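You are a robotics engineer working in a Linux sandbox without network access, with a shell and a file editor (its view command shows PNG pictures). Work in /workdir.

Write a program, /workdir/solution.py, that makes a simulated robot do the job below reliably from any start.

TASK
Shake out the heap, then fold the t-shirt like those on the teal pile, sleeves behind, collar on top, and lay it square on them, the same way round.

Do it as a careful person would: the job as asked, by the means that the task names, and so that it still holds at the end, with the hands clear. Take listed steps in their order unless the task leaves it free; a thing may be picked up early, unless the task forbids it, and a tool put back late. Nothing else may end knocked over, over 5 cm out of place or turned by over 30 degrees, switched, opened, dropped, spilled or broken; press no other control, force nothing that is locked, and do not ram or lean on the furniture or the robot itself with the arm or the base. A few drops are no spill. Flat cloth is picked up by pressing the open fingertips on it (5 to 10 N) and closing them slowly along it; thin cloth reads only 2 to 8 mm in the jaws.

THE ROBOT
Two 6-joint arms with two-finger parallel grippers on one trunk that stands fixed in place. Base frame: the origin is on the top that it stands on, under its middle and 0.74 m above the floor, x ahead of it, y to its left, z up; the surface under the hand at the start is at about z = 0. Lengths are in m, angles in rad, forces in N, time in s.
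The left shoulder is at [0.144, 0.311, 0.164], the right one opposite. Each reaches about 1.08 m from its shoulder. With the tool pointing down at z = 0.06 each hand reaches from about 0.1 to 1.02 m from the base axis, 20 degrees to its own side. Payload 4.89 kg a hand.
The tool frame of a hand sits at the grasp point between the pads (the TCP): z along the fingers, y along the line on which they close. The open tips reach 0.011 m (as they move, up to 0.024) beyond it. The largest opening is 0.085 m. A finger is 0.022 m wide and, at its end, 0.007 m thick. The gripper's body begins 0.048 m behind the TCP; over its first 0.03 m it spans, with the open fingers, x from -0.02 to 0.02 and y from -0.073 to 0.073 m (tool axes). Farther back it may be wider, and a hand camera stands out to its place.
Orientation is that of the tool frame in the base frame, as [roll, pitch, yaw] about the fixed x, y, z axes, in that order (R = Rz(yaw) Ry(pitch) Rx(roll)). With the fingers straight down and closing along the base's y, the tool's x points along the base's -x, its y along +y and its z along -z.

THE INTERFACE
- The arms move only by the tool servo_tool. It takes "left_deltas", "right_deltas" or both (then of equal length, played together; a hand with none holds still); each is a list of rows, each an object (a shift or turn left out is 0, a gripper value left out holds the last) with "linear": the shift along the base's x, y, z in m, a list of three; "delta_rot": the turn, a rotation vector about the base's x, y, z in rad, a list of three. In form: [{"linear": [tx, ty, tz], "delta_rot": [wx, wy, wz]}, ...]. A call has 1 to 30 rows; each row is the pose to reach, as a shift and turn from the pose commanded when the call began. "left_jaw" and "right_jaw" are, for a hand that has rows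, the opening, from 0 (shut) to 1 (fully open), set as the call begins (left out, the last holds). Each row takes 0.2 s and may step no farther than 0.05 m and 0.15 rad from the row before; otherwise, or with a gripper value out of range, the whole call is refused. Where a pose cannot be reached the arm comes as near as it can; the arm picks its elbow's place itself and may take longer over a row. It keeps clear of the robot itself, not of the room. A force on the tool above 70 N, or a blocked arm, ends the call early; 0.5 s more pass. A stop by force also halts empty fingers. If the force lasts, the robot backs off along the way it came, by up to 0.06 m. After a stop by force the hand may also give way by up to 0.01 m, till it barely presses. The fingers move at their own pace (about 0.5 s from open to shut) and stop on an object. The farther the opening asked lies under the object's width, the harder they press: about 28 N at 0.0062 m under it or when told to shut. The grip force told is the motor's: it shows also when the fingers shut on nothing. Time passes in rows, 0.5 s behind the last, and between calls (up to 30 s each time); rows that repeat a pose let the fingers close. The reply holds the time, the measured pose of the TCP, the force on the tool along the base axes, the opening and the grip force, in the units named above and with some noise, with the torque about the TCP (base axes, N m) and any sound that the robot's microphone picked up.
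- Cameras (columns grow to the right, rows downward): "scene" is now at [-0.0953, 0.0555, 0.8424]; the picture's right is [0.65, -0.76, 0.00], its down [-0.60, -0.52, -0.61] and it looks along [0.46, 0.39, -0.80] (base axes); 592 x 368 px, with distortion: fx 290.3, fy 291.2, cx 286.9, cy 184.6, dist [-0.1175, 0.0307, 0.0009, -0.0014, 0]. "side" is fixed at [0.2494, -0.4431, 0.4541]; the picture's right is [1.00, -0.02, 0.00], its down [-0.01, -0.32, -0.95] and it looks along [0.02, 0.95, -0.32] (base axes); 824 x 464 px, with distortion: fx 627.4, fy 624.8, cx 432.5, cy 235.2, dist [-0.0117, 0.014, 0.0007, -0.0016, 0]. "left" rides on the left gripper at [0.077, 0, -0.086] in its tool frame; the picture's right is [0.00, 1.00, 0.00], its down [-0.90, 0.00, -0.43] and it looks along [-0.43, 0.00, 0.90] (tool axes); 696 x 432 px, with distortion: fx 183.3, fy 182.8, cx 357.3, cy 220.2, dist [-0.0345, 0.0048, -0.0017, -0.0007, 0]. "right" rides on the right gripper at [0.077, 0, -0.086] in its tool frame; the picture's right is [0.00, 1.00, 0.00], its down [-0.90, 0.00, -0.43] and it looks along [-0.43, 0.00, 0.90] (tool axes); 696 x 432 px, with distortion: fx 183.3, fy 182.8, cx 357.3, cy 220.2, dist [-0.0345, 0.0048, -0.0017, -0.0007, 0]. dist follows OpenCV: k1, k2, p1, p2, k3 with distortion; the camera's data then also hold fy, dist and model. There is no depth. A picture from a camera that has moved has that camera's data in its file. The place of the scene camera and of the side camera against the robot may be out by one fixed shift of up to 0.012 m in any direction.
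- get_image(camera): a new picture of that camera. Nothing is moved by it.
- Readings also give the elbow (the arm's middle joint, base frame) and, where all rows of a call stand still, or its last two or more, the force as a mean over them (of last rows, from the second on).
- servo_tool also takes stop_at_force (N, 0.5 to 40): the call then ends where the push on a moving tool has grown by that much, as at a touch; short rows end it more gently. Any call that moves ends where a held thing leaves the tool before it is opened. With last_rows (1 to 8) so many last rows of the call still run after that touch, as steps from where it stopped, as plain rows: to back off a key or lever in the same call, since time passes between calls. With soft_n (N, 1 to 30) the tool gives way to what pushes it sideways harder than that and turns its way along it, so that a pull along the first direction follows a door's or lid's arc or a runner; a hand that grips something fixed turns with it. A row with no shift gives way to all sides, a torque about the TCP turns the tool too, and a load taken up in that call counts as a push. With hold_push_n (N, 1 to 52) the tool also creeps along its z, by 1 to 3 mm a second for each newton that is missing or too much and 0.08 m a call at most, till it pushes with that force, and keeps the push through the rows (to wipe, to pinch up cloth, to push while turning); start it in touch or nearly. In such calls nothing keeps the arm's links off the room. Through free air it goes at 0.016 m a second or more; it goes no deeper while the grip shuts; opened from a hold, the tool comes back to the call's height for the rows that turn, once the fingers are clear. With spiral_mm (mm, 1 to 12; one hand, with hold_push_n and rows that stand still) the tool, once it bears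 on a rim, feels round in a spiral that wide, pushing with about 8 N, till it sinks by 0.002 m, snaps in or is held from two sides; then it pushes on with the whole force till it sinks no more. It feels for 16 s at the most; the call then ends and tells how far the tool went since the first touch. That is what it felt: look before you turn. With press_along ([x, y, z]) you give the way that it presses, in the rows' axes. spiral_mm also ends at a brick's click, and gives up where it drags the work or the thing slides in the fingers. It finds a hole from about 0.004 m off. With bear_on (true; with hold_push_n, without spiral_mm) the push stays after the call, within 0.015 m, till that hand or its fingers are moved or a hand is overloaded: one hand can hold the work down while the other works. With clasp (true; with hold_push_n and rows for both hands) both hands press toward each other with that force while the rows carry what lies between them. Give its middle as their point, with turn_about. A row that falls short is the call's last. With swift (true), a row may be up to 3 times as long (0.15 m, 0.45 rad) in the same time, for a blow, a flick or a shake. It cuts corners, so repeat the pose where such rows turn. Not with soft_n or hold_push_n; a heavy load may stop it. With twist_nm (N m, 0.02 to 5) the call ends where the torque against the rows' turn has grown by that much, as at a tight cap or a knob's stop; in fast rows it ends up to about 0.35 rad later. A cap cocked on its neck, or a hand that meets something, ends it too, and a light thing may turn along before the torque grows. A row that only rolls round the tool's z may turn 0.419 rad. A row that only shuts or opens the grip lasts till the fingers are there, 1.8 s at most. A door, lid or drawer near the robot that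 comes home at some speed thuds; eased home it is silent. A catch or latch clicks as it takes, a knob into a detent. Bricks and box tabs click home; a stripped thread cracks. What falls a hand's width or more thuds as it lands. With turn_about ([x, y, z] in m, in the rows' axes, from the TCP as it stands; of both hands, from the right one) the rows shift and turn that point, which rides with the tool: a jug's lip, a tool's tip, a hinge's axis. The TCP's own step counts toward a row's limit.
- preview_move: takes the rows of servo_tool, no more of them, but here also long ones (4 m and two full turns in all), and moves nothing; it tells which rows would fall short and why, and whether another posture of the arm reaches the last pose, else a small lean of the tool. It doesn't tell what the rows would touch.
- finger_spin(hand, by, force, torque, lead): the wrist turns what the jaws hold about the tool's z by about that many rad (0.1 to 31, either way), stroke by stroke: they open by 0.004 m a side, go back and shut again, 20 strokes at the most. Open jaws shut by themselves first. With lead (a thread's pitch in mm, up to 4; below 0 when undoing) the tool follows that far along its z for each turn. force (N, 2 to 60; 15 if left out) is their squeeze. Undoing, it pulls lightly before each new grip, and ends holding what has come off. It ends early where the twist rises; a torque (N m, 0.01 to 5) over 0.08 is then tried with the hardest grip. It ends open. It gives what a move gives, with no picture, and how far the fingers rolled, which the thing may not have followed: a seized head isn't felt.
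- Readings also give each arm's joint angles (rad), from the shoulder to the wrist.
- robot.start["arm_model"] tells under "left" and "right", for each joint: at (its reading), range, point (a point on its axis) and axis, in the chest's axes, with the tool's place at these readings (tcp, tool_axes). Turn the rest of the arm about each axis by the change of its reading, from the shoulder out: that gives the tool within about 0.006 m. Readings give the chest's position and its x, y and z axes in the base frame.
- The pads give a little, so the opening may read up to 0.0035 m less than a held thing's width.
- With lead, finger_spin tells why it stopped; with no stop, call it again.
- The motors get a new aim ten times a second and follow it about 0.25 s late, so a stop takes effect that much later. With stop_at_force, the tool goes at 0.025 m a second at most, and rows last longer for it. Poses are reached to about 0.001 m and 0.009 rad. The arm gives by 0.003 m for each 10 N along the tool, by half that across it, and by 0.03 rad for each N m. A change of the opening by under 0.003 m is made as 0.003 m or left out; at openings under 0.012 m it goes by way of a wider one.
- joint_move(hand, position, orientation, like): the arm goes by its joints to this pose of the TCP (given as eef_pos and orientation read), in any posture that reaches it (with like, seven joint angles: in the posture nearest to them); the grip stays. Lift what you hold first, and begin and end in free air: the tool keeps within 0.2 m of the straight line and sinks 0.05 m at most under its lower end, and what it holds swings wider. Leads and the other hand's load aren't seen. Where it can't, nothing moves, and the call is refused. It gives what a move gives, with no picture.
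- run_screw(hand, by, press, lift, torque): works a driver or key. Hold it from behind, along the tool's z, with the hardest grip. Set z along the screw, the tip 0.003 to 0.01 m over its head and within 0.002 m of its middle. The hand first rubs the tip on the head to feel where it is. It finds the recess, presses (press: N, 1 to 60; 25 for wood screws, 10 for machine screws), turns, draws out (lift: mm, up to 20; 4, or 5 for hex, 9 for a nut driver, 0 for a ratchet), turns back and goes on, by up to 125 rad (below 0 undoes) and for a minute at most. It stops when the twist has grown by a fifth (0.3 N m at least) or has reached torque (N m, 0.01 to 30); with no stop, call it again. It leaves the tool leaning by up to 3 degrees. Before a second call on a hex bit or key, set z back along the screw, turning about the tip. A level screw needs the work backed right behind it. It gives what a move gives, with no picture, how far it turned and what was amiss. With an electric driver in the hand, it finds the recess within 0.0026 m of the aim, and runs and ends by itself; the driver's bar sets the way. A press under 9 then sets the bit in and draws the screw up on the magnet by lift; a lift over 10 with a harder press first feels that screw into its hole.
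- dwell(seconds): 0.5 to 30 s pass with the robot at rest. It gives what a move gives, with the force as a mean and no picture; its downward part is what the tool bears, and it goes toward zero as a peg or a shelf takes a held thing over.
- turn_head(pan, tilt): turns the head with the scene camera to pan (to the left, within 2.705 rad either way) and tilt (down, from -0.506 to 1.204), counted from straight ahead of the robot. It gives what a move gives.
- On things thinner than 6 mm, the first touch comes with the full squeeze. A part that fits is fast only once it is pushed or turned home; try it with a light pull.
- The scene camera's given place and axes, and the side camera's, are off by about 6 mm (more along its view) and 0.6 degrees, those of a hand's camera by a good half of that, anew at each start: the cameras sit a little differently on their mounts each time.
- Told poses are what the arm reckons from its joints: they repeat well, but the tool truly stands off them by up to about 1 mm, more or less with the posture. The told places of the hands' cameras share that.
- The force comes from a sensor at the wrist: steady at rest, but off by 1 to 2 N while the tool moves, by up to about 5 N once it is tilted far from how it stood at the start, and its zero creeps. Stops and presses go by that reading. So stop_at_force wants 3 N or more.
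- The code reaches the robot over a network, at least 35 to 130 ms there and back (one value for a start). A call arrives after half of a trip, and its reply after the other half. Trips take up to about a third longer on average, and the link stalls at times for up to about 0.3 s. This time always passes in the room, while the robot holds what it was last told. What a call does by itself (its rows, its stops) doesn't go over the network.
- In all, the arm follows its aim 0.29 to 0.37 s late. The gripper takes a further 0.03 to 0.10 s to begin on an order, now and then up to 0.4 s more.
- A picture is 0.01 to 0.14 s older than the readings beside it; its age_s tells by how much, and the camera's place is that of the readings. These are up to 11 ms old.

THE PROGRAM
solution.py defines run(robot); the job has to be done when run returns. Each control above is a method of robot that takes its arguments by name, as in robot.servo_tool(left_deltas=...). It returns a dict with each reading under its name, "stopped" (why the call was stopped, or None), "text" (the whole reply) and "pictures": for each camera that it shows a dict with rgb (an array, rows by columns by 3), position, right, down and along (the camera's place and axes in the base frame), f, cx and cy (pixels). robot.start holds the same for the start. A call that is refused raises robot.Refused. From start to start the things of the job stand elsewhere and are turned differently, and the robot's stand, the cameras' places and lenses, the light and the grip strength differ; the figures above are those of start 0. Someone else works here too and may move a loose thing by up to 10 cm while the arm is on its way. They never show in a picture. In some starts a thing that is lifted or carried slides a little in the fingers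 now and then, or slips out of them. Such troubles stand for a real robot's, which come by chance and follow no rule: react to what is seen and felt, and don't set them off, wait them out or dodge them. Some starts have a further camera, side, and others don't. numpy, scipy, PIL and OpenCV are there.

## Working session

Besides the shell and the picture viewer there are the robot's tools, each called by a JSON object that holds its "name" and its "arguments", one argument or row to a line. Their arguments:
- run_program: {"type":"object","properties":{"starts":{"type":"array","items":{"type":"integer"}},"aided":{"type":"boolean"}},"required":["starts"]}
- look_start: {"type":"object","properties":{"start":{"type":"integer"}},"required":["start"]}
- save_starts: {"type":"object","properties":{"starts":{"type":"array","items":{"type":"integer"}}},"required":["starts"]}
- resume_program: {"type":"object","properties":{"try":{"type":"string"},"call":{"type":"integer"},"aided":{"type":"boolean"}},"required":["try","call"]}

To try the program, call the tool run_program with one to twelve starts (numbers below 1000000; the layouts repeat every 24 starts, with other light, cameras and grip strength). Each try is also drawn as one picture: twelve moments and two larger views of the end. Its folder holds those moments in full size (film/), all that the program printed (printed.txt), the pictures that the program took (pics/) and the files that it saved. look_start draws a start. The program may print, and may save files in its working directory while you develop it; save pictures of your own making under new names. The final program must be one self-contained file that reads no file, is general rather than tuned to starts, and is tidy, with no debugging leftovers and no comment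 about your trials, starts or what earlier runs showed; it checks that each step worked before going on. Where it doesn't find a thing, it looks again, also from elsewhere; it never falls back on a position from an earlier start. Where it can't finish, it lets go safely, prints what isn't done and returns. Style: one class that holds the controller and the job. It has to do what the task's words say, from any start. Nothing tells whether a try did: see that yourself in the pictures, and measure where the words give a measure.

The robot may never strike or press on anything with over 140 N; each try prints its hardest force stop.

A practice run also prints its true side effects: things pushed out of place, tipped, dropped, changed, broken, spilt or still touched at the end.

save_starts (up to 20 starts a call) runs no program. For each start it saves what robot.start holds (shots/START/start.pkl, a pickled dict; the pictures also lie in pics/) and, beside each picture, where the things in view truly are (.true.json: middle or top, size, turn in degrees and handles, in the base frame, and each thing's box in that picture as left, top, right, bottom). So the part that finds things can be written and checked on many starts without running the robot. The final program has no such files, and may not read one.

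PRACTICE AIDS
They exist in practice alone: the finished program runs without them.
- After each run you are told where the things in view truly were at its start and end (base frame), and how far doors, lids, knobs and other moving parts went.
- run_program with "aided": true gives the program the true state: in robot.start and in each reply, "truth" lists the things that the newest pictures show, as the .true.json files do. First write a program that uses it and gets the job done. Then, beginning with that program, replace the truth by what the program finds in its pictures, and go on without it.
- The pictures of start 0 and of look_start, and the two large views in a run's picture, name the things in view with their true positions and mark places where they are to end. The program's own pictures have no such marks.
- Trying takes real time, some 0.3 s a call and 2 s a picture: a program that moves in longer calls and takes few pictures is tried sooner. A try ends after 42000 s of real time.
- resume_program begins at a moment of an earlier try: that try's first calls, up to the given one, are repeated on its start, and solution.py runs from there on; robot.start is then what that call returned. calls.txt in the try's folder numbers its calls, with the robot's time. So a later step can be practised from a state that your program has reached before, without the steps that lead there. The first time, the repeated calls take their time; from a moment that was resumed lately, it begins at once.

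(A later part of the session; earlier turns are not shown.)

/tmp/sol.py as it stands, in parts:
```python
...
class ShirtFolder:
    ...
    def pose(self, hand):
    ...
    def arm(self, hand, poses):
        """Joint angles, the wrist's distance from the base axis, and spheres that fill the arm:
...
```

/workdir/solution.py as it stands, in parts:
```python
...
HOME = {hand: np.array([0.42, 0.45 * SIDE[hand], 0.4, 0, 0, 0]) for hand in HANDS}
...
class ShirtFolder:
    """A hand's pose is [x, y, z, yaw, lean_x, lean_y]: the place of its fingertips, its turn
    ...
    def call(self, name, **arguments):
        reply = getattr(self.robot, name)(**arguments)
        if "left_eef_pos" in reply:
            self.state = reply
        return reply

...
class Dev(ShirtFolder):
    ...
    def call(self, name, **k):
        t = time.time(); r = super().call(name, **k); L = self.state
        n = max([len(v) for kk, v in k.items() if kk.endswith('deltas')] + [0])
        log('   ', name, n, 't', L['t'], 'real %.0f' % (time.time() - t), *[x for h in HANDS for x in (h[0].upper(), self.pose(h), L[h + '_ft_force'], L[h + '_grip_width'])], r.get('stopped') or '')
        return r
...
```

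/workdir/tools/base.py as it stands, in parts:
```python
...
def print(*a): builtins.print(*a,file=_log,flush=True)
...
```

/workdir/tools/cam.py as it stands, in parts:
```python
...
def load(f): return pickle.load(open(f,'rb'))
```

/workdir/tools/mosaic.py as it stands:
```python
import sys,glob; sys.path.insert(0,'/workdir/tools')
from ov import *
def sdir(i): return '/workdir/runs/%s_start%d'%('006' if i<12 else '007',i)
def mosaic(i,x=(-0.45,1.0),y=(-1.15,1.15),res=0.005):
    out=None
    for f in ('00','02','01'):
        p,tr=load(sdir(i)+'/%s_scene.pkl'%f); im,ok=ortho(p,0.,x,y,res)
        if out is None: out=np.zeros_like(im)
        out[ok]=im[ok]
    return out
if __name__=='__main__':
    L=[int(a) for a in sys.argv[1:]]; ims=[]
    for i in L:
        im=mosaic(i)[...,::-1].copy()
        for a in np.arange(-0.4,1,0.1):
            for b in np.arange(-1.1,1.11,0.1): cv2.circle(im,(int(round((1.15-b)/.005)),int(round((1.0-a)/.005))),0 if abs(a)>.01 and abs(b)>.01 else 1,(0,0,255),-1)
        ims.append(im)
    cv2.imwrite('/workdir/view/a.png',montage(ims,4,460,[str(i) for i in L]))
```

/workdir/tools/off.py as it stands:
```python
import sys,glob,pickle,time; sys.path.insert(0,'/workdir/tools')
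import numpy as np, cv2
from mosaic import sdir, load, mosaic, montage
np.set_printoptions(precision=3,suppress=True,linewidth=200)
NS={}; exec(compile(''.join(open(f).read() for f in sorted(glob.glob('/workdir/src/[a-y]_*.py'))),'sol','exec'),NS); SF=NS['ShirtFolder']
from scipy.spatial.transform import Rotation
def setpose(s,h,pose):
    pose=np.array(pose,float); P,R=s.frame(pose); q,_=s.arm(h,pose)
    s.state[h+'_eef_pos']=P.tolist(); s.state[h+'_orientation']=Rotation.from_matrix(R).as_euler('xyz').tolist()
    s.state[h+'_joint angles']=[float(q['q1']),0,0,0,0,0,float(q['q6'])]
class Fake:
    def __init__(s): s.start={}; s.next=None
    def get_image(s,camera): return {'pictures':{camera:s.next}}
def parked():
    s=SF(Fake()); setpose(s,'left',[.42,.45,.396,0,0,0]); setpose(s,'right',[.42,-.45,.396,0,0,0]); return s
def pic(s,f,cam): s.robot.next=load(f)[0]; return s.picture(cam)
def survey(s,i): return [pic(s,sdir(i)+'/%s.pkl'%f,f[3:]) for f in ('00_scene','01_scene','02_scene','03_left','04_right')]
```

{"name": "save_starts", "arguments": {
  "starts": [46,70,94,118,142,166,51,57,61,64,69,71,75,81,85,88,93,95,53,63]
}}

```text
shots/46: start.pkl, pics/000_scene.true.json, pics/000_right.true.json, pics/000_left.true.json, pics/000_side.true.json
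shots/70: start.pkl, pics/000_scene.true.json, pics/000_right.true.json, pics/000_left.true.json, pics/000_side.true.json
shots/94: start.pkl, pics/000_scene.true.json, pics/000_right.true.json, pics/000_left.true.json, pics/000_side.true.json
shots/118: start.pkl, pics/000_scene.true.json, pics/000_right.true.json, pics/000_left.true.json, pics/000_side.true.json
shots/142: start.pkl, pics/000_scene.true.json, pics/000_right.true.json, pics/000_left.true.json, pics/000_side.true.json
shots/166: start.pkl, pics/000_scene.true.json, pics/000_right.true.json, pics/000_left.true.json, pics/000_side.true.json
shots/51: start.pkl, pics/000_scene.true.json, pics/000_right.true.json, pics/000_left.true.json, pics/000_side.true.json
shots/57: start.pkl, pics/000_scene.true.json, pics/000_right.true.json, pics/000_left.true.json, pics/000_side.true.json
shots/61: start.pkl, pics/000_scene.true.json, pics/000_right.true.json, pics/000_left.true.json, pics/000_side.true.json
shots/64: start.pkl, pics/000_scene.true.json, pics/000_right.true.json, pics/000_left.true.json, pics/000_side.true.json
shots/69: start.pkl, pics/000_scene.true.json, pics/000_right.true.json, pics/000_left.true.json, pics/000_side.true.json
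shots/71: start.pkl, pics/000_scene.true.json, pics/000_right.true.json, pics/000_left.true.json, pics/000_side.true.json
shots/75: start.pkl, pics/000_scene.true.json, pics/000_right.true.json, pics/000_left.true.json, pics/000_side.true.json
shots/81: start.pkl, pics/000_scene.true.json, pics/000_right.true.json, pics/000_left.true.json, pics/000_side.true.json
shots/85: start.pkl, pics/000_scene.true.json, pics/000_right.true.json, pics/000_left.true.json, pics/000_side.true.json
shots/88: start.pkl, pics/000_scene.true.json, pics/000_right.true.json, pics/000_left.true.json, pics/000_side.true.json
shots/93: start.pkl, pics/000_scene.true.json, pics/000_right.true.json, pics/000_left.true.json, pics/000_side.true.json
shots/95: start.pkl, pics/000_scene.true.json, pics/000_right.true.json, pics/000_left.true.json, pics/000_side.true.json
shots/53: start.pkl, pics/000_scene.true.json, pics/000_right.true.json, pics/000_left.true.json, pics/000_side.true.json
shots/63: start.pkl, pics/000_scene.true.json, pics/000_right.true.json, pics/000_left.true.json, pics/000_side.true.json
```

```bash
cd /workdir && cat > tools/posture.py <<'E'
from off import *
import os
n=0
for i in sorted(int(x) for x in os.listdir('/workdir/shots')):
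    st=pickle.load(open('/workdir/shots/%d/start.pkl'%i,'rb')); s=parked(); s.state=st; n+=1
    for h in ('left','right'):
        p=s.pose(h); q,_=s.arm(h,p); J=np.array(st[h+'_joint angles']); m=np.array([q[k] for k in ('q1','q2','q3','q5','q6')])
        if abs(J[[0,1,3,5,6]]-m).max()>0.05 or abs(p[3:]).max()>0.05 or i%24==22: print(i,i%24,h,p,J,m,st[h+'_elbow'])
print(n)
E
tools/py tools/posture.py
```

```text
22 22 left [ 0.468 -0.082  0.307  0.    -0.     0.002] [0.679 0.337 0.    1.215 1.553 1.569 0.681] [0.679 0.337 1.215 1.572 0.68 ] [0.1649, 0.326, 0.565]
22 22 right [ 0.504 -0.538  0.327 -0.     0.     0.   ] [-0.553 -0.124  0.     1.676  1.553  1.571 -0.553] [-0.554 -0.123  1.675  1.57  -0.554] [0.0192, -0.387, 0.5861]
46 22 left [ 0.386 -0.047  0.299 -0.001  0.     0.001] [0.724 0.147 0.    1.475 1.621 1.571 0.724] [0.725 0.146 1.475 1.571 0.724] [0.102, 0.374, 0.5839]
46 22 right [ 0.373 -0.48   0.257  0.002 -0.002  0.001] [-0.627 -0.499  0.     2.107  1.609  1.569 -0.627] [-0.625 -0.499  2.107  1.571 -0.627] [-0.1011, -0.2949, 0.537]
70 22 left [ 0.559 -0.052  0.299  0.002  0.    -0.001] [0.56  0.442 0.    1.087 1.529 1.569 0.56 ] [0.561 0.442 1.087 1.57  0.563] [0.2101, 0.3178, 0.548]
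70 22 right [ 0.407 -0.589  0.328 -0.     0.     0.001] [-0.808 -0.309  0.     1.815  1.508  1.571 -0.808] [-0.808 -0.309  1.816  1.57  -0.807] [-0.024, -0.3222, 0.569]
94 22 left [ 0.388 -0.002  0.341 -0.002  0.     0.001] [0.656 0.061 0.    1.463 1.524 1.571 0.654] [0.656 0.061 1.462 1.571 0.654] [0.076, 0.3989, 0.5881]
94 22 right [ 0.366 -0.508  0.261 -0.002  0.     0.   ] [-0.714 -0.496  0.     2.094  1.597  1.571 -0.712] [-0.713 -0.497  2.095  1.57  -0.712] [-0.088, -0.2819, 0.5381]
118 22 left [ 0.474 -0.02   0.27   0.001  0.002 -0.002] [0.593 0.237 0.    1.438 1.676 1.571 0.593] [0.592 0.238 1.438 1.571 0.593] [0.1389, 0.3582, 0.577]
118 22 right [ 0.482 -0.539  0.348 -0.002  0.     0.001] [-0.585 -0.175  0.     1.665  1.491  1.571 -0.585] [-0.585 -0.174  1.665  1.57  -0.584] [0.003, -0.373, 0.5831]
142 22 left [ 0.56  -0.022  0.3   -0.     0.     0.001] [0.522 0.393 0.    1.154 1.546 1.571 0.522] [0.522 0.392 1.154 1.571 0.521] [0.197, 0.3329, 0.5571]
142 22 right [ 0.398 -0.561  0.282 -0.001  0.002 -0.004] [-0.77  -0.361  0.     1.967  1.602  1.569 -0.77 ] [-0.77  -0.361  1.966  1.572 -0.77 ] [-0.043, -0.31, 0.5619]
166 22 left [ 0.56  -0.016  0.294  0.    -0.002  0.002] [0.511 0.379 0.    1.189 1.571 1.571 0.513] [0.513 0.379 1.189 1.571 0.513] [0.194, 0.3371, 0.5588]
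166 22 right [ 0.488 -0.605  0.263  0.001  0.    -0.002] [-0.7   -0.098  0.     1.817  1.717  1.571 -0.7  ] [-0.7   -0.098  1.817  1.572 -0.7  ] [0.0329, -0.3878, 0.587]
1054 22 left [ 0.612 -0.011  0.27   0.001  0.    -0.   ] [0.469 0.478 0.    1.107 1.585 1.571 0.469] [0.47  0.478 1.106 1.57  0.471] [0.2311, 0.325, 0.541]
1054 22 right [ 0.425 -0.65   0.428 -0.001  0.     0.001] [ 2.896 -1.196  0.     0.899 -0.298  1.571  2.896] [-0.878 -0.156  1.441  1.57  -0.877] [0.4419, -0.523, 0.32]
51
```

{"name": "save_starts", "arguments": {
  "starts": [2000,2001,2002,2003,2004,2005,2006,2007,2008,2009,2010,2011,2012,2013,2014,2015,2016,2017,2018,2019]
}}

```text
shots/2000: start.pkl, pics/000_scene.true.json, pics/000_right.true.json, pics/000_left.true.json, pics/000_side.true.json
shots/2001: start.pkl, pics/000_scene.true.json, pics/000_right.true.json, pics/000_left.true.json, pics/000_side.true.json
shots/2002: start.pkl, pics/000_scene.true.json, pics/000_right.true.json, pics/000_left.true.json, pics/000_side.true.json
shots/2003: start.pkl, pics/000_scene.true.json, pics/000_right.true.json, pics/000_left.true.json, pics/000_side.true.json
shots/2004: start.pkl, pics/000_scene.true.json, pics/000_right.true.json, pics/000_left.true.json, pics/000_side.true.json
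shots/2005: start.pkl, pics/000_scene.true.json, pics/000_right.true.json, pics/000_left.true.json, pics/000_side.true.json
shots/2006: start.pkl, pics/000_scene.true.json, pics/000_right.true.json, pics/000_left.true.json, pics/000_side.true.json
shots/2007: start.pkl, pics/000_scene.true.json, pics/000_right.true.json, pics/000_left.true.json, pics/000_side.true.json
shots/2008: start.pkl, pics/000_scene.true.json, pics/000_right.true.json, pics/000_left.true.json, pics/000_side.true.json
shots/2009: start.pkl, pics/000_scene.true.json, pics/000_right.true.json, pics/000_left.true.json, pics/000_side.true.json
shots/2010: start.pkl, pics/000_scene.true.json, pics/000_right.true.json, pics/000_left.true.json, pics/000_side.true.json
shots/2011: start.pkl, pics/000_scene.true.json, pics/000_right.true.json, pics/000_left.true.json, pics/000_side.true.json
shots/2012: start.pkl, pics/000_scene.true.json, pics/000_right.true.json, pics/000_left.true.json, pics/000_side.true.json
shots/2013: start.pkl, pics/000_scene.true.json, pics/000_right.true.json, pics/000_left.true.json, pics/000_side.true.json
shots/2014: start.pkl, pics/000_scene.true.json, pics/000_right.true.json, pics/000_left.true.json, pics/000_side.true.json
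shots/2015: start.pkl, pics/000_scene.true.json, pics/000_right.true.json, pics/000_left.true.json, pics/000_side.true.json
shots/2016: start.pkl, pics/000_scene.true.json, pics/000_right.true.json, pics/000_left.true.json, pics/000_side.true.json
shots/2017: start.pkl, pics/000_scene.true.json, pics/000_right.true.json, pics/000_left.true.json, pics/000_side.true.json
shots/2018: start.pkl, pics/000_scene.true.json, pics/000_right.true.json, pics/000_left.true.json, pics/000_side.true.json
shots/2019: start.pkl, pics/000_scene.true.json, pics/000_right.true.json, pics/000_left.true.json, pics/000_side.true.json
```

{"name": "save_starts", "arguments": {
  "starts": [2020,2021,2022,2023,2024,2025,2026,2027,2028,2029,2030,2031,2032,2033,2034,2035,2036,2037,2038,2039]
}}

```text
shots/2020: start.pkl, pics/000_scene.true.json, pics/000_right.true.json, pics/000_left.true.json, pics/000_side.true.json
shots/2021: start.pkl, pics/000_scene.true.json, pics/000_right.true.json, pics/000_left.true.json, pics/000_side.true.json
shots/2022: start.pkl, pics/000_scene.true.json, pics/000_right.true.json, pics/000_left.true.json, pics/000_side.true.json
shots/2023: start.pkl, pics/000_scene.true.json, pics/000_right.true.json, pics/000_left.true.json, pics/000_side.true.json
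shots/2024: start.pkl, pics/000_scene.true.json, pics/000_right.true.json, pics/000_left.true.json, pics/000_side.true.json
shots/2025: start.pkl, pics/000_scene.true.json, pics/000_right.true.json, pics/000_left.true.json, pics/000_side.true.json
shots/2026: start.pkl, pics/000_scene.true.json, pics/000_right.true.json, pics/000_left.true.json, pics/000_side.true.json
shots/2027: start.pkl, pics/000_scene.true.json, pics/000_right.true.json, pics/000_left.true.json, pics/000_side.true.json
shots/2028: start.pkl, pics/000_scene.true.json, pics/000_right.true.json, pics/000_left.true.json, pics/000_side.true.json
shots/2029: start.pkl, pics/000_scene.true.json, pics/000_right.true.json, pics/000_left.true.json, pics/000_side.true.json
shots/2030: start.pkl, pics/000_scene.true.json, pics/000_right.true.json, pics/000_left.true.json, pics/000_side.true.json
shots/2031: start.pkl, pics/000_scene.true.json, pics/000_right.true.json, pics/000_left.true.json, pics/000_side.true.json
shots/2032: start.pkl, pics/000_scene.true.json, pics/000_right.true.json, pics/000_left.true.json, pics/000_side.true.json
shots/2033: start.pkl, pics/000_scene.true.json, pics/000_right.true.json, pics/000_left.true.json, pics/000_side.true.json
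shots/2034: start.pkl, pics/000_scene.true.json, pics/000_right.true.json, pics/000_left.true.json, pics/000_side.true.json
shots/2035: start.pkl, pics/000_scene.true.json, pics/000_right.true.json, pics/000_left.true.json, pics/000_side.true.json
shots/2036: start.pkl, pics/000_scene.true.json, pics/000_right.true.json, pics/000_left.true.json, pics/000_side.true.json
shots/2037: start.pkl, pics/000_scene.true.json, pics/000_right.true.json, pics/000_left.true.json, pics/000_side.true.json
shots/2038: start.pkl, pics/000_scene.true.json, pics/000_right.true.json, pics/000_left.true.json, pics/000_side.true.json
shots/2039: start.pkl, pics/000_scene.true.json, pics/000_right.true.json, pics/000_left.true.json, pics/000_side.true.json
```

```bash
cd /workdir && sed -i 's/ or i%24==22//' tools/posture.py && tools/py tools/posture.py; cat > /tmp/exp.py <<'E'

def run(robot):
    s = ShirtFolder(robot); hand = 'right'
    model = robot.start['arm_model'][hand]
    def fk(J):
        p, R = np.array(model['tcp']), np.array(model['tool_axes']).T
        for q, at, point, axis in list(zip(J, model['at'], model['point'], model['axis']))[::-1]:
            T = Rotation.from_rotvec((q - at) * np.array(axis)).as_matrix()
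            p, R = point + T @ (p - point), T @ R
        return p + robot.start['chest position'], Rotation.from_matrix(R).as_euler('xyz')
    q = s.arm(hand, HOME[hand])[0]; goal = np.array([q['q1'], q['q2'], 0, q['q3'], q['q2'] + q['q3'], q['q5'], q['q6']])
    print(goal, fk(goal))
    for k in range(8):
        now = np.array(s.state[hand + '_joint angles'])
        if abs(now - goal).max() < 0.1: break
        for share in (1, 0.5, 0.25, 0.12):
            J = now + share * (goal - now); p, o = fk(J)
            try:
                r = s.call('joint_move', hand=hand, position=p.tolist(), orientation=o.tolist(), like=J.tolist())
                print(share, r['t'], r[hand + '_joint angles'], r[hand + '_eef_pos'], r[hand + '_elbow'], r['stopped']); break
            except robot.Refused as e: print(share, J.round(2), p.round(2), 'refused', e)
        else: break
E
cat src/[a-y]_*.py /tmp/exp.py > solution.py
```

```text
1054 22 right [ 0.425 -0.65   0.428 -0.001  0.     0.001] [ 2.896 -1.196  0.     0.899 -0.298  1.571  2.896] [-0.878 -0.156  1.441  1.57  -0.877] [0.4419, -0.523, 0.32]
91
```

{"name": "run_program", "arguments": {
  "starts": [1054]
}}

```text
start 1054: the program ran to its end; ended at 15 s after 9 calls; force stops 0; side effects: pressed on wally- with the arm or base; picture: runs/032_start1054/film.png
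truly, at the start (base frame, m): snowflake t-shirt middle [0.154, -0.235, 0.032], its own corners (two of the hem, then the upper outer ends) [[0.23, -0.213, 0.001], [0.161, -0.237, 0.001], [0.084, -0.149, 0.001], [0.224, -0.298, 0.001]], the middle of its top edge [0.067, -0.231, 0.005], 20% lying open; folded teal t-shirt middle [0.388, 0.197, 0.031], turned 73.0 degrees; folded teal t-shirt middle [0.382, 0.199, 0.01], turned 71.0 degrees
truly, at the end (base frame, m): snowflake t-shirt middle [0.154, -0.235, 0.032], its own corners (two of the hem, then the upper outer ends) [[0.23, -0.213, 0.001], [0.161, -0.237, 0.001], [0.084, -0.149, 0.001], [0.224, -0.298, 0.001]], the middle of its top edge [0.067, -0.231, 0.005], 20% lying open; folded teal t-shirt middle [0.388, 0.197, 0.031], turned 73.0 degrees; folded teal t-shirt middle [0.382, 0.199, 0.01], turned 71.0 degrees
[-0.46315847 -0.34334983  0.          1.65142434  1.30807451  1.57079633
 -0.46315847] (array([ 0.41986327, -0.45016952,  0.42392601]), array([ 3.14155812e+00, -9.07009128e-05,  3.14154354e+00]))
1 [-0.46 -0.34  0.    1.65  1.31  1.57 -0.46] [ 0.42 -0.45  0.42] refused it found no way there; nothing moved
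0.5 2.8 [1.316, -0.784, 0.0, 1.255, 0.452, 1.578, 1.304] [-0.0744, -0.413, 0.5704] [-0.0218, -0.709, 0.4649] stopped (right hand): the arm was blocked (upper arm on something outside); the commanded pose is now the measured one
1 4.0 [1.333, -0.782, 0.0, 1.257, 0.454, 1.578, 1.314] [-0.0746, -0.4137, 0.5702] [-0.0179, -0.7089, 0.4659] stopped (right hand): the arm was blocked (upper arm on something outside); the commanded pose is now the measured one
1 6.2 [1.299, -0.749, 0.0, 1.269, 0.482, 1.581, 1.213] [-0.0656, -0.3882, 0.5698] [-0.024, -0.696, 0.4749] stopped (right hand): the arm was blocked (upper arm on something outside); the commanded pose is now the measured one
1 7.1 [1.307, -0.744, 0.0, 1.272, 0.49, 1.581, 1.216] [-0.0669, -0.3848, 0.5697] [-0.0229, -0.696, 0.4771] stopped (right hand): the arm was blocked (upper arm on something outside); the commanded pose is now the measured one
1 9.2 [1.297, -0.742, 0.0, 1.272, 0.485, 1.583, 1.169] [-0.0644, -0.3844, 0.5694] [-0.0241, -0.6949, 0.478] stopped (right hand): the arm was blocked; the commanded pose is now the measured one
1 10.7 [1.299, -0.735, 0.0, 1.279, 0.496, 1.585, 1.136] [-0.0636, -0.3794, 0.5681] [-0.0229, -0.6931, 0.4791] stopped (right hand): the arm was blocked (upper arm on something outside); the commanded pose is now the measured one
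1 12.9 [1.292, -0.738, 0.0, 1.274, 0.476, 1.585, 1.035] [-0.0629, -0.3848, 0.5678] [-0.0251, -0.693, 0.4779] stopped (right hand): the arm was blocked (upper arm on something outside); the commanded pose is now the measured one
1 14.6 [1.297, -0.733, 0.0, 1.271, 0.463, 1.587, 0.962] [-0.0645, -0.3872, 0.5673] [-0.0239, -0.6919, 0.48] stopped (right hand): the arm was blocked (upper arm on something outside); the commanded pose is now the measured one
```

```bash
cd /workdir && ls && cat src/a_model.py
```

```text
old
pics
runs
shots
solution.py
src
start0
tools
view
"""Shakes out a t-shirt, folds it like those on the pile and lays it square on them."""
from contextlib import suppress
from functools import partial

import cv2
import numpy as np
from scipy import ndimage, optimize, stats
from scipy.spatial.transform import Rotation

HANDS = ("left", "right")
OTHER = {"left": "right", "right": "left"}
SIDE = {"left": 1.0, "right": -1.0}
SHOULDER = np.array([0.06, 0.42, 0.164])    # where the left arm's first two axes meet
HOME = {hand: np.array([0.42, 0.45 * SIDE[hand], 0.4, 0, 0, 0]) for hand in HANDS}
TIP = 0.024                                 # from the TCP to the shut fingertips
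HOVER = np.array([0, 0, 0.085, 0, 0, 0])    # from a pinch to the pose that it is approached from
CELL = 0.002                                # grid of the plan views
WIDTH = 0.315                               # the shirt's body lying flat
PACKET = 0.014                              # thickness of the folded shirt
INSET = 0.019                               # from an edge of the cloth to its pinch
TOUCH = -0.002                              # height of the tips' pose where open fingers bear on cloth
FOOTINGS = (((0.06, 0.42), 0.075), ((0.06, -0.42), 0.075), ((0.0, 0.0), 0.06))  # the robot on the table
BEND = np.array([0.012, 0.005])             # cloth that a side fold takes up at the sleeve and at the hem
NARROWER = np.array([0.007, 0.03])          # than the pile there: folds spring open, and the hem must lie hidden
DRAG = 0.015                                # about how far shutting fingers draw the shirt toward them
SWERVE = 0.08                               # turn of a held packet for each rad that one hand leans ahead of the other

# Half of the flat shirt's outline, as (distance from the collar, distance from the centre line).
PATTERN = np.array([(0.008, 0), (0, 0.047), (0.115, 0.255), (0.185, 0.205), (0.175, 0.157), (0.44, 0.157), (0.44, 0)])

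# How the shirt hangs from two hands, as (distance between them when it is taut, length that hangs down).
BY_CUFFS, BY_CORNERS, BY_SHOULDERS = (0.39, 0.34), (0.3, 0.44), (0.13, 0.44)

# Ways up and down for hanging cloth, as (distance along the way, height).
LIFT_BY_HEM = ((0, TOUCH), (0.05, 0.16), (0.11, 0.33), (0.15, 0.49))
LIFT_BY_FOLD = ((0, TOUCH), (0.035, 0.08), (0.1, 0.16), (0.17, 0.24), (0.18, 0.31))
LAY_BY_HEM = ((-0.47, 0.49), (-0.47, 0.43), (-0.33, 0.27), (-0.235, 0.185), (-0.14, 0.10), (-0.04, 0.03), (0, 0.012))
LAY_BY_FOLD = ((-0.215, 0.27), (-0.21, 0.205), (-0.16, 0.15), (-0.095, 0.092), (-0.04, 0.055), (0, 0.034))

# Spots of the print on a folded shirt, from its middle toward the collar and to the left.
PRINT_SPOTS = np.array([(-0.03, 0), (-0.075, 0.045), (-0.075, -0.045), (-0.01, 0.045), (-0.01, -0.045)])


class ShirtFolder:
    """A hand's pose is [x, y, z, yaw, lean_x, lean_y]: the place of its fingertips, its turn
    about the vertical, and the direction and angle in which the wrist leans over."""

    def __init__(self, robot):
        self.robot = robot
        self.state = robot.start
        self.table = None
        self.pile = None
        self.mounts = {}
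        self.place = None       # where the shirt is folded, as (middle, heading of its hem)
        self.shirt = None       # where it should lie now, in the same form
        self.paths = None       # of the hands, while they hold cloth

    # ---------------------------------------------------------------- geometry

    @staticmethod
    def unit(angle):
        return np.stack([np.cos(angle), np.sin(angle)], -1)

    @staticmethod
    def angle(vector):
        return np.arctan2(vector[..., 1], vector[..., 0])

    @staticmethod
    def wrap(angle):
        return (angle + np.pi) % (2 * np.pi) - np.pi

    def axes(self, heading):
        """Rows: the direction of a heading and the direction to its left."""
        return np.stack([self.unit(heading), self.unit(heading + np.pi / 2)], -2)

    @staticmethod
    def to_segment(points, a, b):
        a, d = np.asarray(a, float), np.subtract(b, a)
        t = np.clip(((points - a) * d).sum(-1) / (d * d).sum(-1), 0, 1)
        return np.linalg.norm(points - a - t[..., None] * d, axis=-1)

    def to_box(self, points, box):
        """Distance in plan from a box (centre, heading, size); negative inside."""
        d = np.abs((points[..., :2] - box["centre"]) @ self.axes(box["heading"]).T) - box["size"] / 2
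        return np.linalg.norm(np.maximum(d, 0), axis=-1) + np.minimum(d.max(-1), 0)

    # ---------------------------------------------------------------- model of the robot

    @staticmethod
    def frame(poses):
        """TCP and tool axes (as columns) of poses."""
        flat = poses.reshape(-1, 6)
        c, s, o = np.cos(flat[:, 3]), np.sin(flat[:, 3]), np.zeros(len(flat))
        upright = np.stack([-c, -s, o, -s, c, o, o, o, o - 1], -1).reshape(-1, 3, 3)
        lean = Rotation.from_rotvec(np.stack([-flat[:, 5], flat[:, 4], o], -1)).as_matrix()
        rot = (lean @ upright).reshape(poses.shape[:-1] + (3, 3))
        return poses[..., :3] - TIP * rot[..., 2], rot

    def pose(self, hand):
        rot = Rotation.from_euler("xyz", self.state[hand + "_orientation"]).as_matrix()
        up = -rot[:, 2]
        lean = up[:2] / np.sinc(np.arccos(min(up[2], 1.0)) / np.pi)
        upright = Rotation.from_rotvec([lean[1], -lean[0], 0]).as_matrix() @ rot
        joints = self.state[hand + "_joint angles"]
        near = SIDE[hand] * (joints[-1] - joints[0])
        yaw = near + self.wrap(self.angle(-upright[:2, 0]) - near)
        return np.r_[self.state[hand + "_eef_pos"] + TIP * rot[:, 2], yaw, lean]

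    RADII = np.array([0.062] * 2 + [0.05] * 4 + [0.062] * 3 + [0.042] * 4 + [0.045] * 8
                     + [0.032, 0.032, 0.028, 0.028, 0.025, 0.02, 0.02], "f4")

    def arm(self, hand, poses):
        """Joint angles, the wrist's distance from the base axis, and spheres that fill the arm:
        0-1 shoulder, 2-5 upper arm, 6-8 elbow, 9-12 forearm, 13-16 wrist, 17-27 hand."""
        mirror = np.array([1, SIDE[hand], 1])
        tcp, rot = self.frame(poses)
        tcp, x, y, z = tcp * mirror, rot[..., 0] * mirror, rot[..., 1] * mirror * SIDE[hand], rot[..., 2] * mirror
        wrist = tcp - 0.242 * z
        radius = np.linalg.norm((wrist - SHOULDER)[..., :2], axis=-1)
        azimuth = self.angle(wrist - SHOULDER) + np.arcsin(np.minimum(0.134 / radius, 1))
        u = np.stack([np.cos(azimuth), np.sin(azimuth), 0 * azimuth], -1)
        v = np.stack([-u[..., 1], u[..., 0], u[..., 2]], -1)
        a = np.cross(z, v)
        a /= np.maximum(np.linalg.norm(a, axis=-1, keepdims=True), 1e-6)
        joint = wrist - 0.1 * a
        out, rise = ((joint - SHOULDER) * u).sum(-1), joint[..., 2] - SHOULDER[2]
        stretch = np.hypot(out, rise)
        q3 = np.arccos(np.clip((stretch ** 2 - 0.425 ** 2 - 0.392 ** 2) / (2 * 0.425 * 0.392), -1, 1))
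        q2 = np.arctan2(out, rise) - np.arctan2(0.392 * np.sin(q3), 0.425 + 0.392 * np.cos(q3))
        q5 = np.arccos(np.clip((z * v).sum(-1), -1, 1))
        near = SIDE[hand] * poses[..., 3] - azimuth
        q6 = near + self.wrap(np.arctan2(-(a * y).sum(-1), -(a * x).sum(-1)) - near)
        upper = 0.425 * (np.sin(q2)[..., None] * u + np.cos(q2)[..., None] * [0, 0, 1])
        elbow, knuckle = SHOULDER + upper, joint + 0.134 * v
        spheres = [SHOULDER - k * v for k in (0.08, 0.145)]
        spheres += [SHOULDER + k * upper - 0.138 * v for k in (0.2, 0.4, 0.6, 0.8)]
        spheres += [elbow - k * v for k in (0.145, 0.08, 0.02)]
        spheres += [elbow + k * (knuckle - elbow) - 0.007 * v for k in (0.2, 0.4, 0.6, 0.8)]
        spheres += [knuckle - k * v for k in (-0.01, 0.06)] + [joint + k * a for k in (-0.015, 0.045)]
        spheres += [tcp - k * z for k in (0.255, 0.2, 0.15, 0.105)]
        spheres += [tcp - 0.07 * z + k * y for k in (-0.035, 0.035)]
        spheres += [tcp - 0.097 * z + 0.078 * x + k * y for k in (-0.012, 0.012)] + [tcp - 0.1 * z - 0.05 * x]
        spheres += [tcp - 0.025 * z + k * y for k in (-0.04, 0.04)]
        joints = {"q1": -azimuth, "q2": q2, "q3": q3, "q5": q5, "q6": q6, "radius": radius, "stretch": stretch}
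        return joints, np.stack(spheres, -2) * mirror

    def gap(self, first, a, second, b):
        """Least gap between the spheres a of one set and the spheres b of another."""
        p, q = first[..., a, :], second[..., b, :]
        square = (p * p).sum(-1)[..., :, None] + (q * q).sum(-1)[..., None, :] - 2 * p @ np.swapaxes(q, -1, -2)
        return (np.sqrt(np.maximum(square, 0)) - self.RADII[a, None] - self.RADII[b]).min((-1, -2))

    def slack(self, hand, poses):
        """How far poses keep from the arm's limits, the robot's body and the room; and the spheres."""
        q, s = self.arm(hand, poses)
        r, part = self.RADII, np.s_
        base = np.array([[0.06, 0.42 * SIDE[hand], 0], [0.06, 0.42 * SIDE[hand], 0.17]])
        limits = [0.2 * (2.9 - abs(q["q1"])), 0.2 * (q["q2"] + 1.55), 0.2 * (2.76 - q["q3"]),
                  0.1 * (1.3 - abs(q["q5"] - np.pi / 2)), 0.2 * (3.0 - abs(q["q6"])),
                  q["radius"] - 0.16, 0.812 - q["stretch"],
                  (self.to_segment(s[..., 13:, :], *base) - r[13:]).min(-1) - 0.105,
                  self.gap(s, part[17:], s, part[:2]) - 0.025, self.gap(s, part[17:], s, part[2:6]) - 0.07,
                  self.gap(s, part[13:17], s, part[:6]) - 0.034,
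                  (self.to_segment(s, [0.008, 0, 0], [-0.17, 0, 0.83]) - r).min(-1) - 0.035,
                  (self.to_segment(s[..., 13:, :], [-0.03, 0, 0.06], [0.03, 0, 0.06]) - r[13:]).min(-1) - 0.045,
                  (s[..., 9:26, 2] - r[9:26]).min(-1) + 0.003]
        hanging = s[..., :9, :] - poses[..., None, :3]
        hanging[..., 2] = np.maximum(hanging[..., 2], 0)
        limits.append((np.linalg.norm(hanging, axis=-1) - r[:9]).min(-1) - 0.03)
        if self.table:
            for normal, offset, wall in self.table:
                beyond = s[..., :2] @ normal + r - offset
                room = -0.015 - beyond if wall else np.maximum(0.18 - beyond, s[..., 2] - r - 0.33)
                limits.append(room[..., 6:].min(-1))
        if self.pile:
            over = s[..., 13:26, 2] - self.pile["top"]
            beside = np.maximum(self.to_box(s[..., 13:26, :], self.pile), 0)
            limits.append((np.hypot(beside, np.maximum(over, 0)) - r[13:26]).min(-1) - 0.005)
            limits.append(np.maximum(self.to_box(poses, self.pile) - 0.04, 5 * (poses[..., 2] - self.pile["top"]) + 0.04))
        return np.min(limits, 0), s

    def apart(self, first, second):
        """The same for the two arms against each other."""
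        return np.min([self.gap(first, np.s_[:21], second, np.s_[:]) - 0.034, self.gap(first, np.s_[21:], second, np.s_[:21]) - 0.034,
                       2 * self.gap(first, np.s_[21:], second, np.s_[21:]) - 0.016], 0)

    @staticmethod
    def strain(slack):
        """Cost of a slack: small in the last 2.5 cm, steep beyond the limit."""
        return 0.5 * np.clip(1 - slack / 0.025, 0, 1) ** 2 + np.where(slack < 0, 3 - 400 * slack, 0)
```

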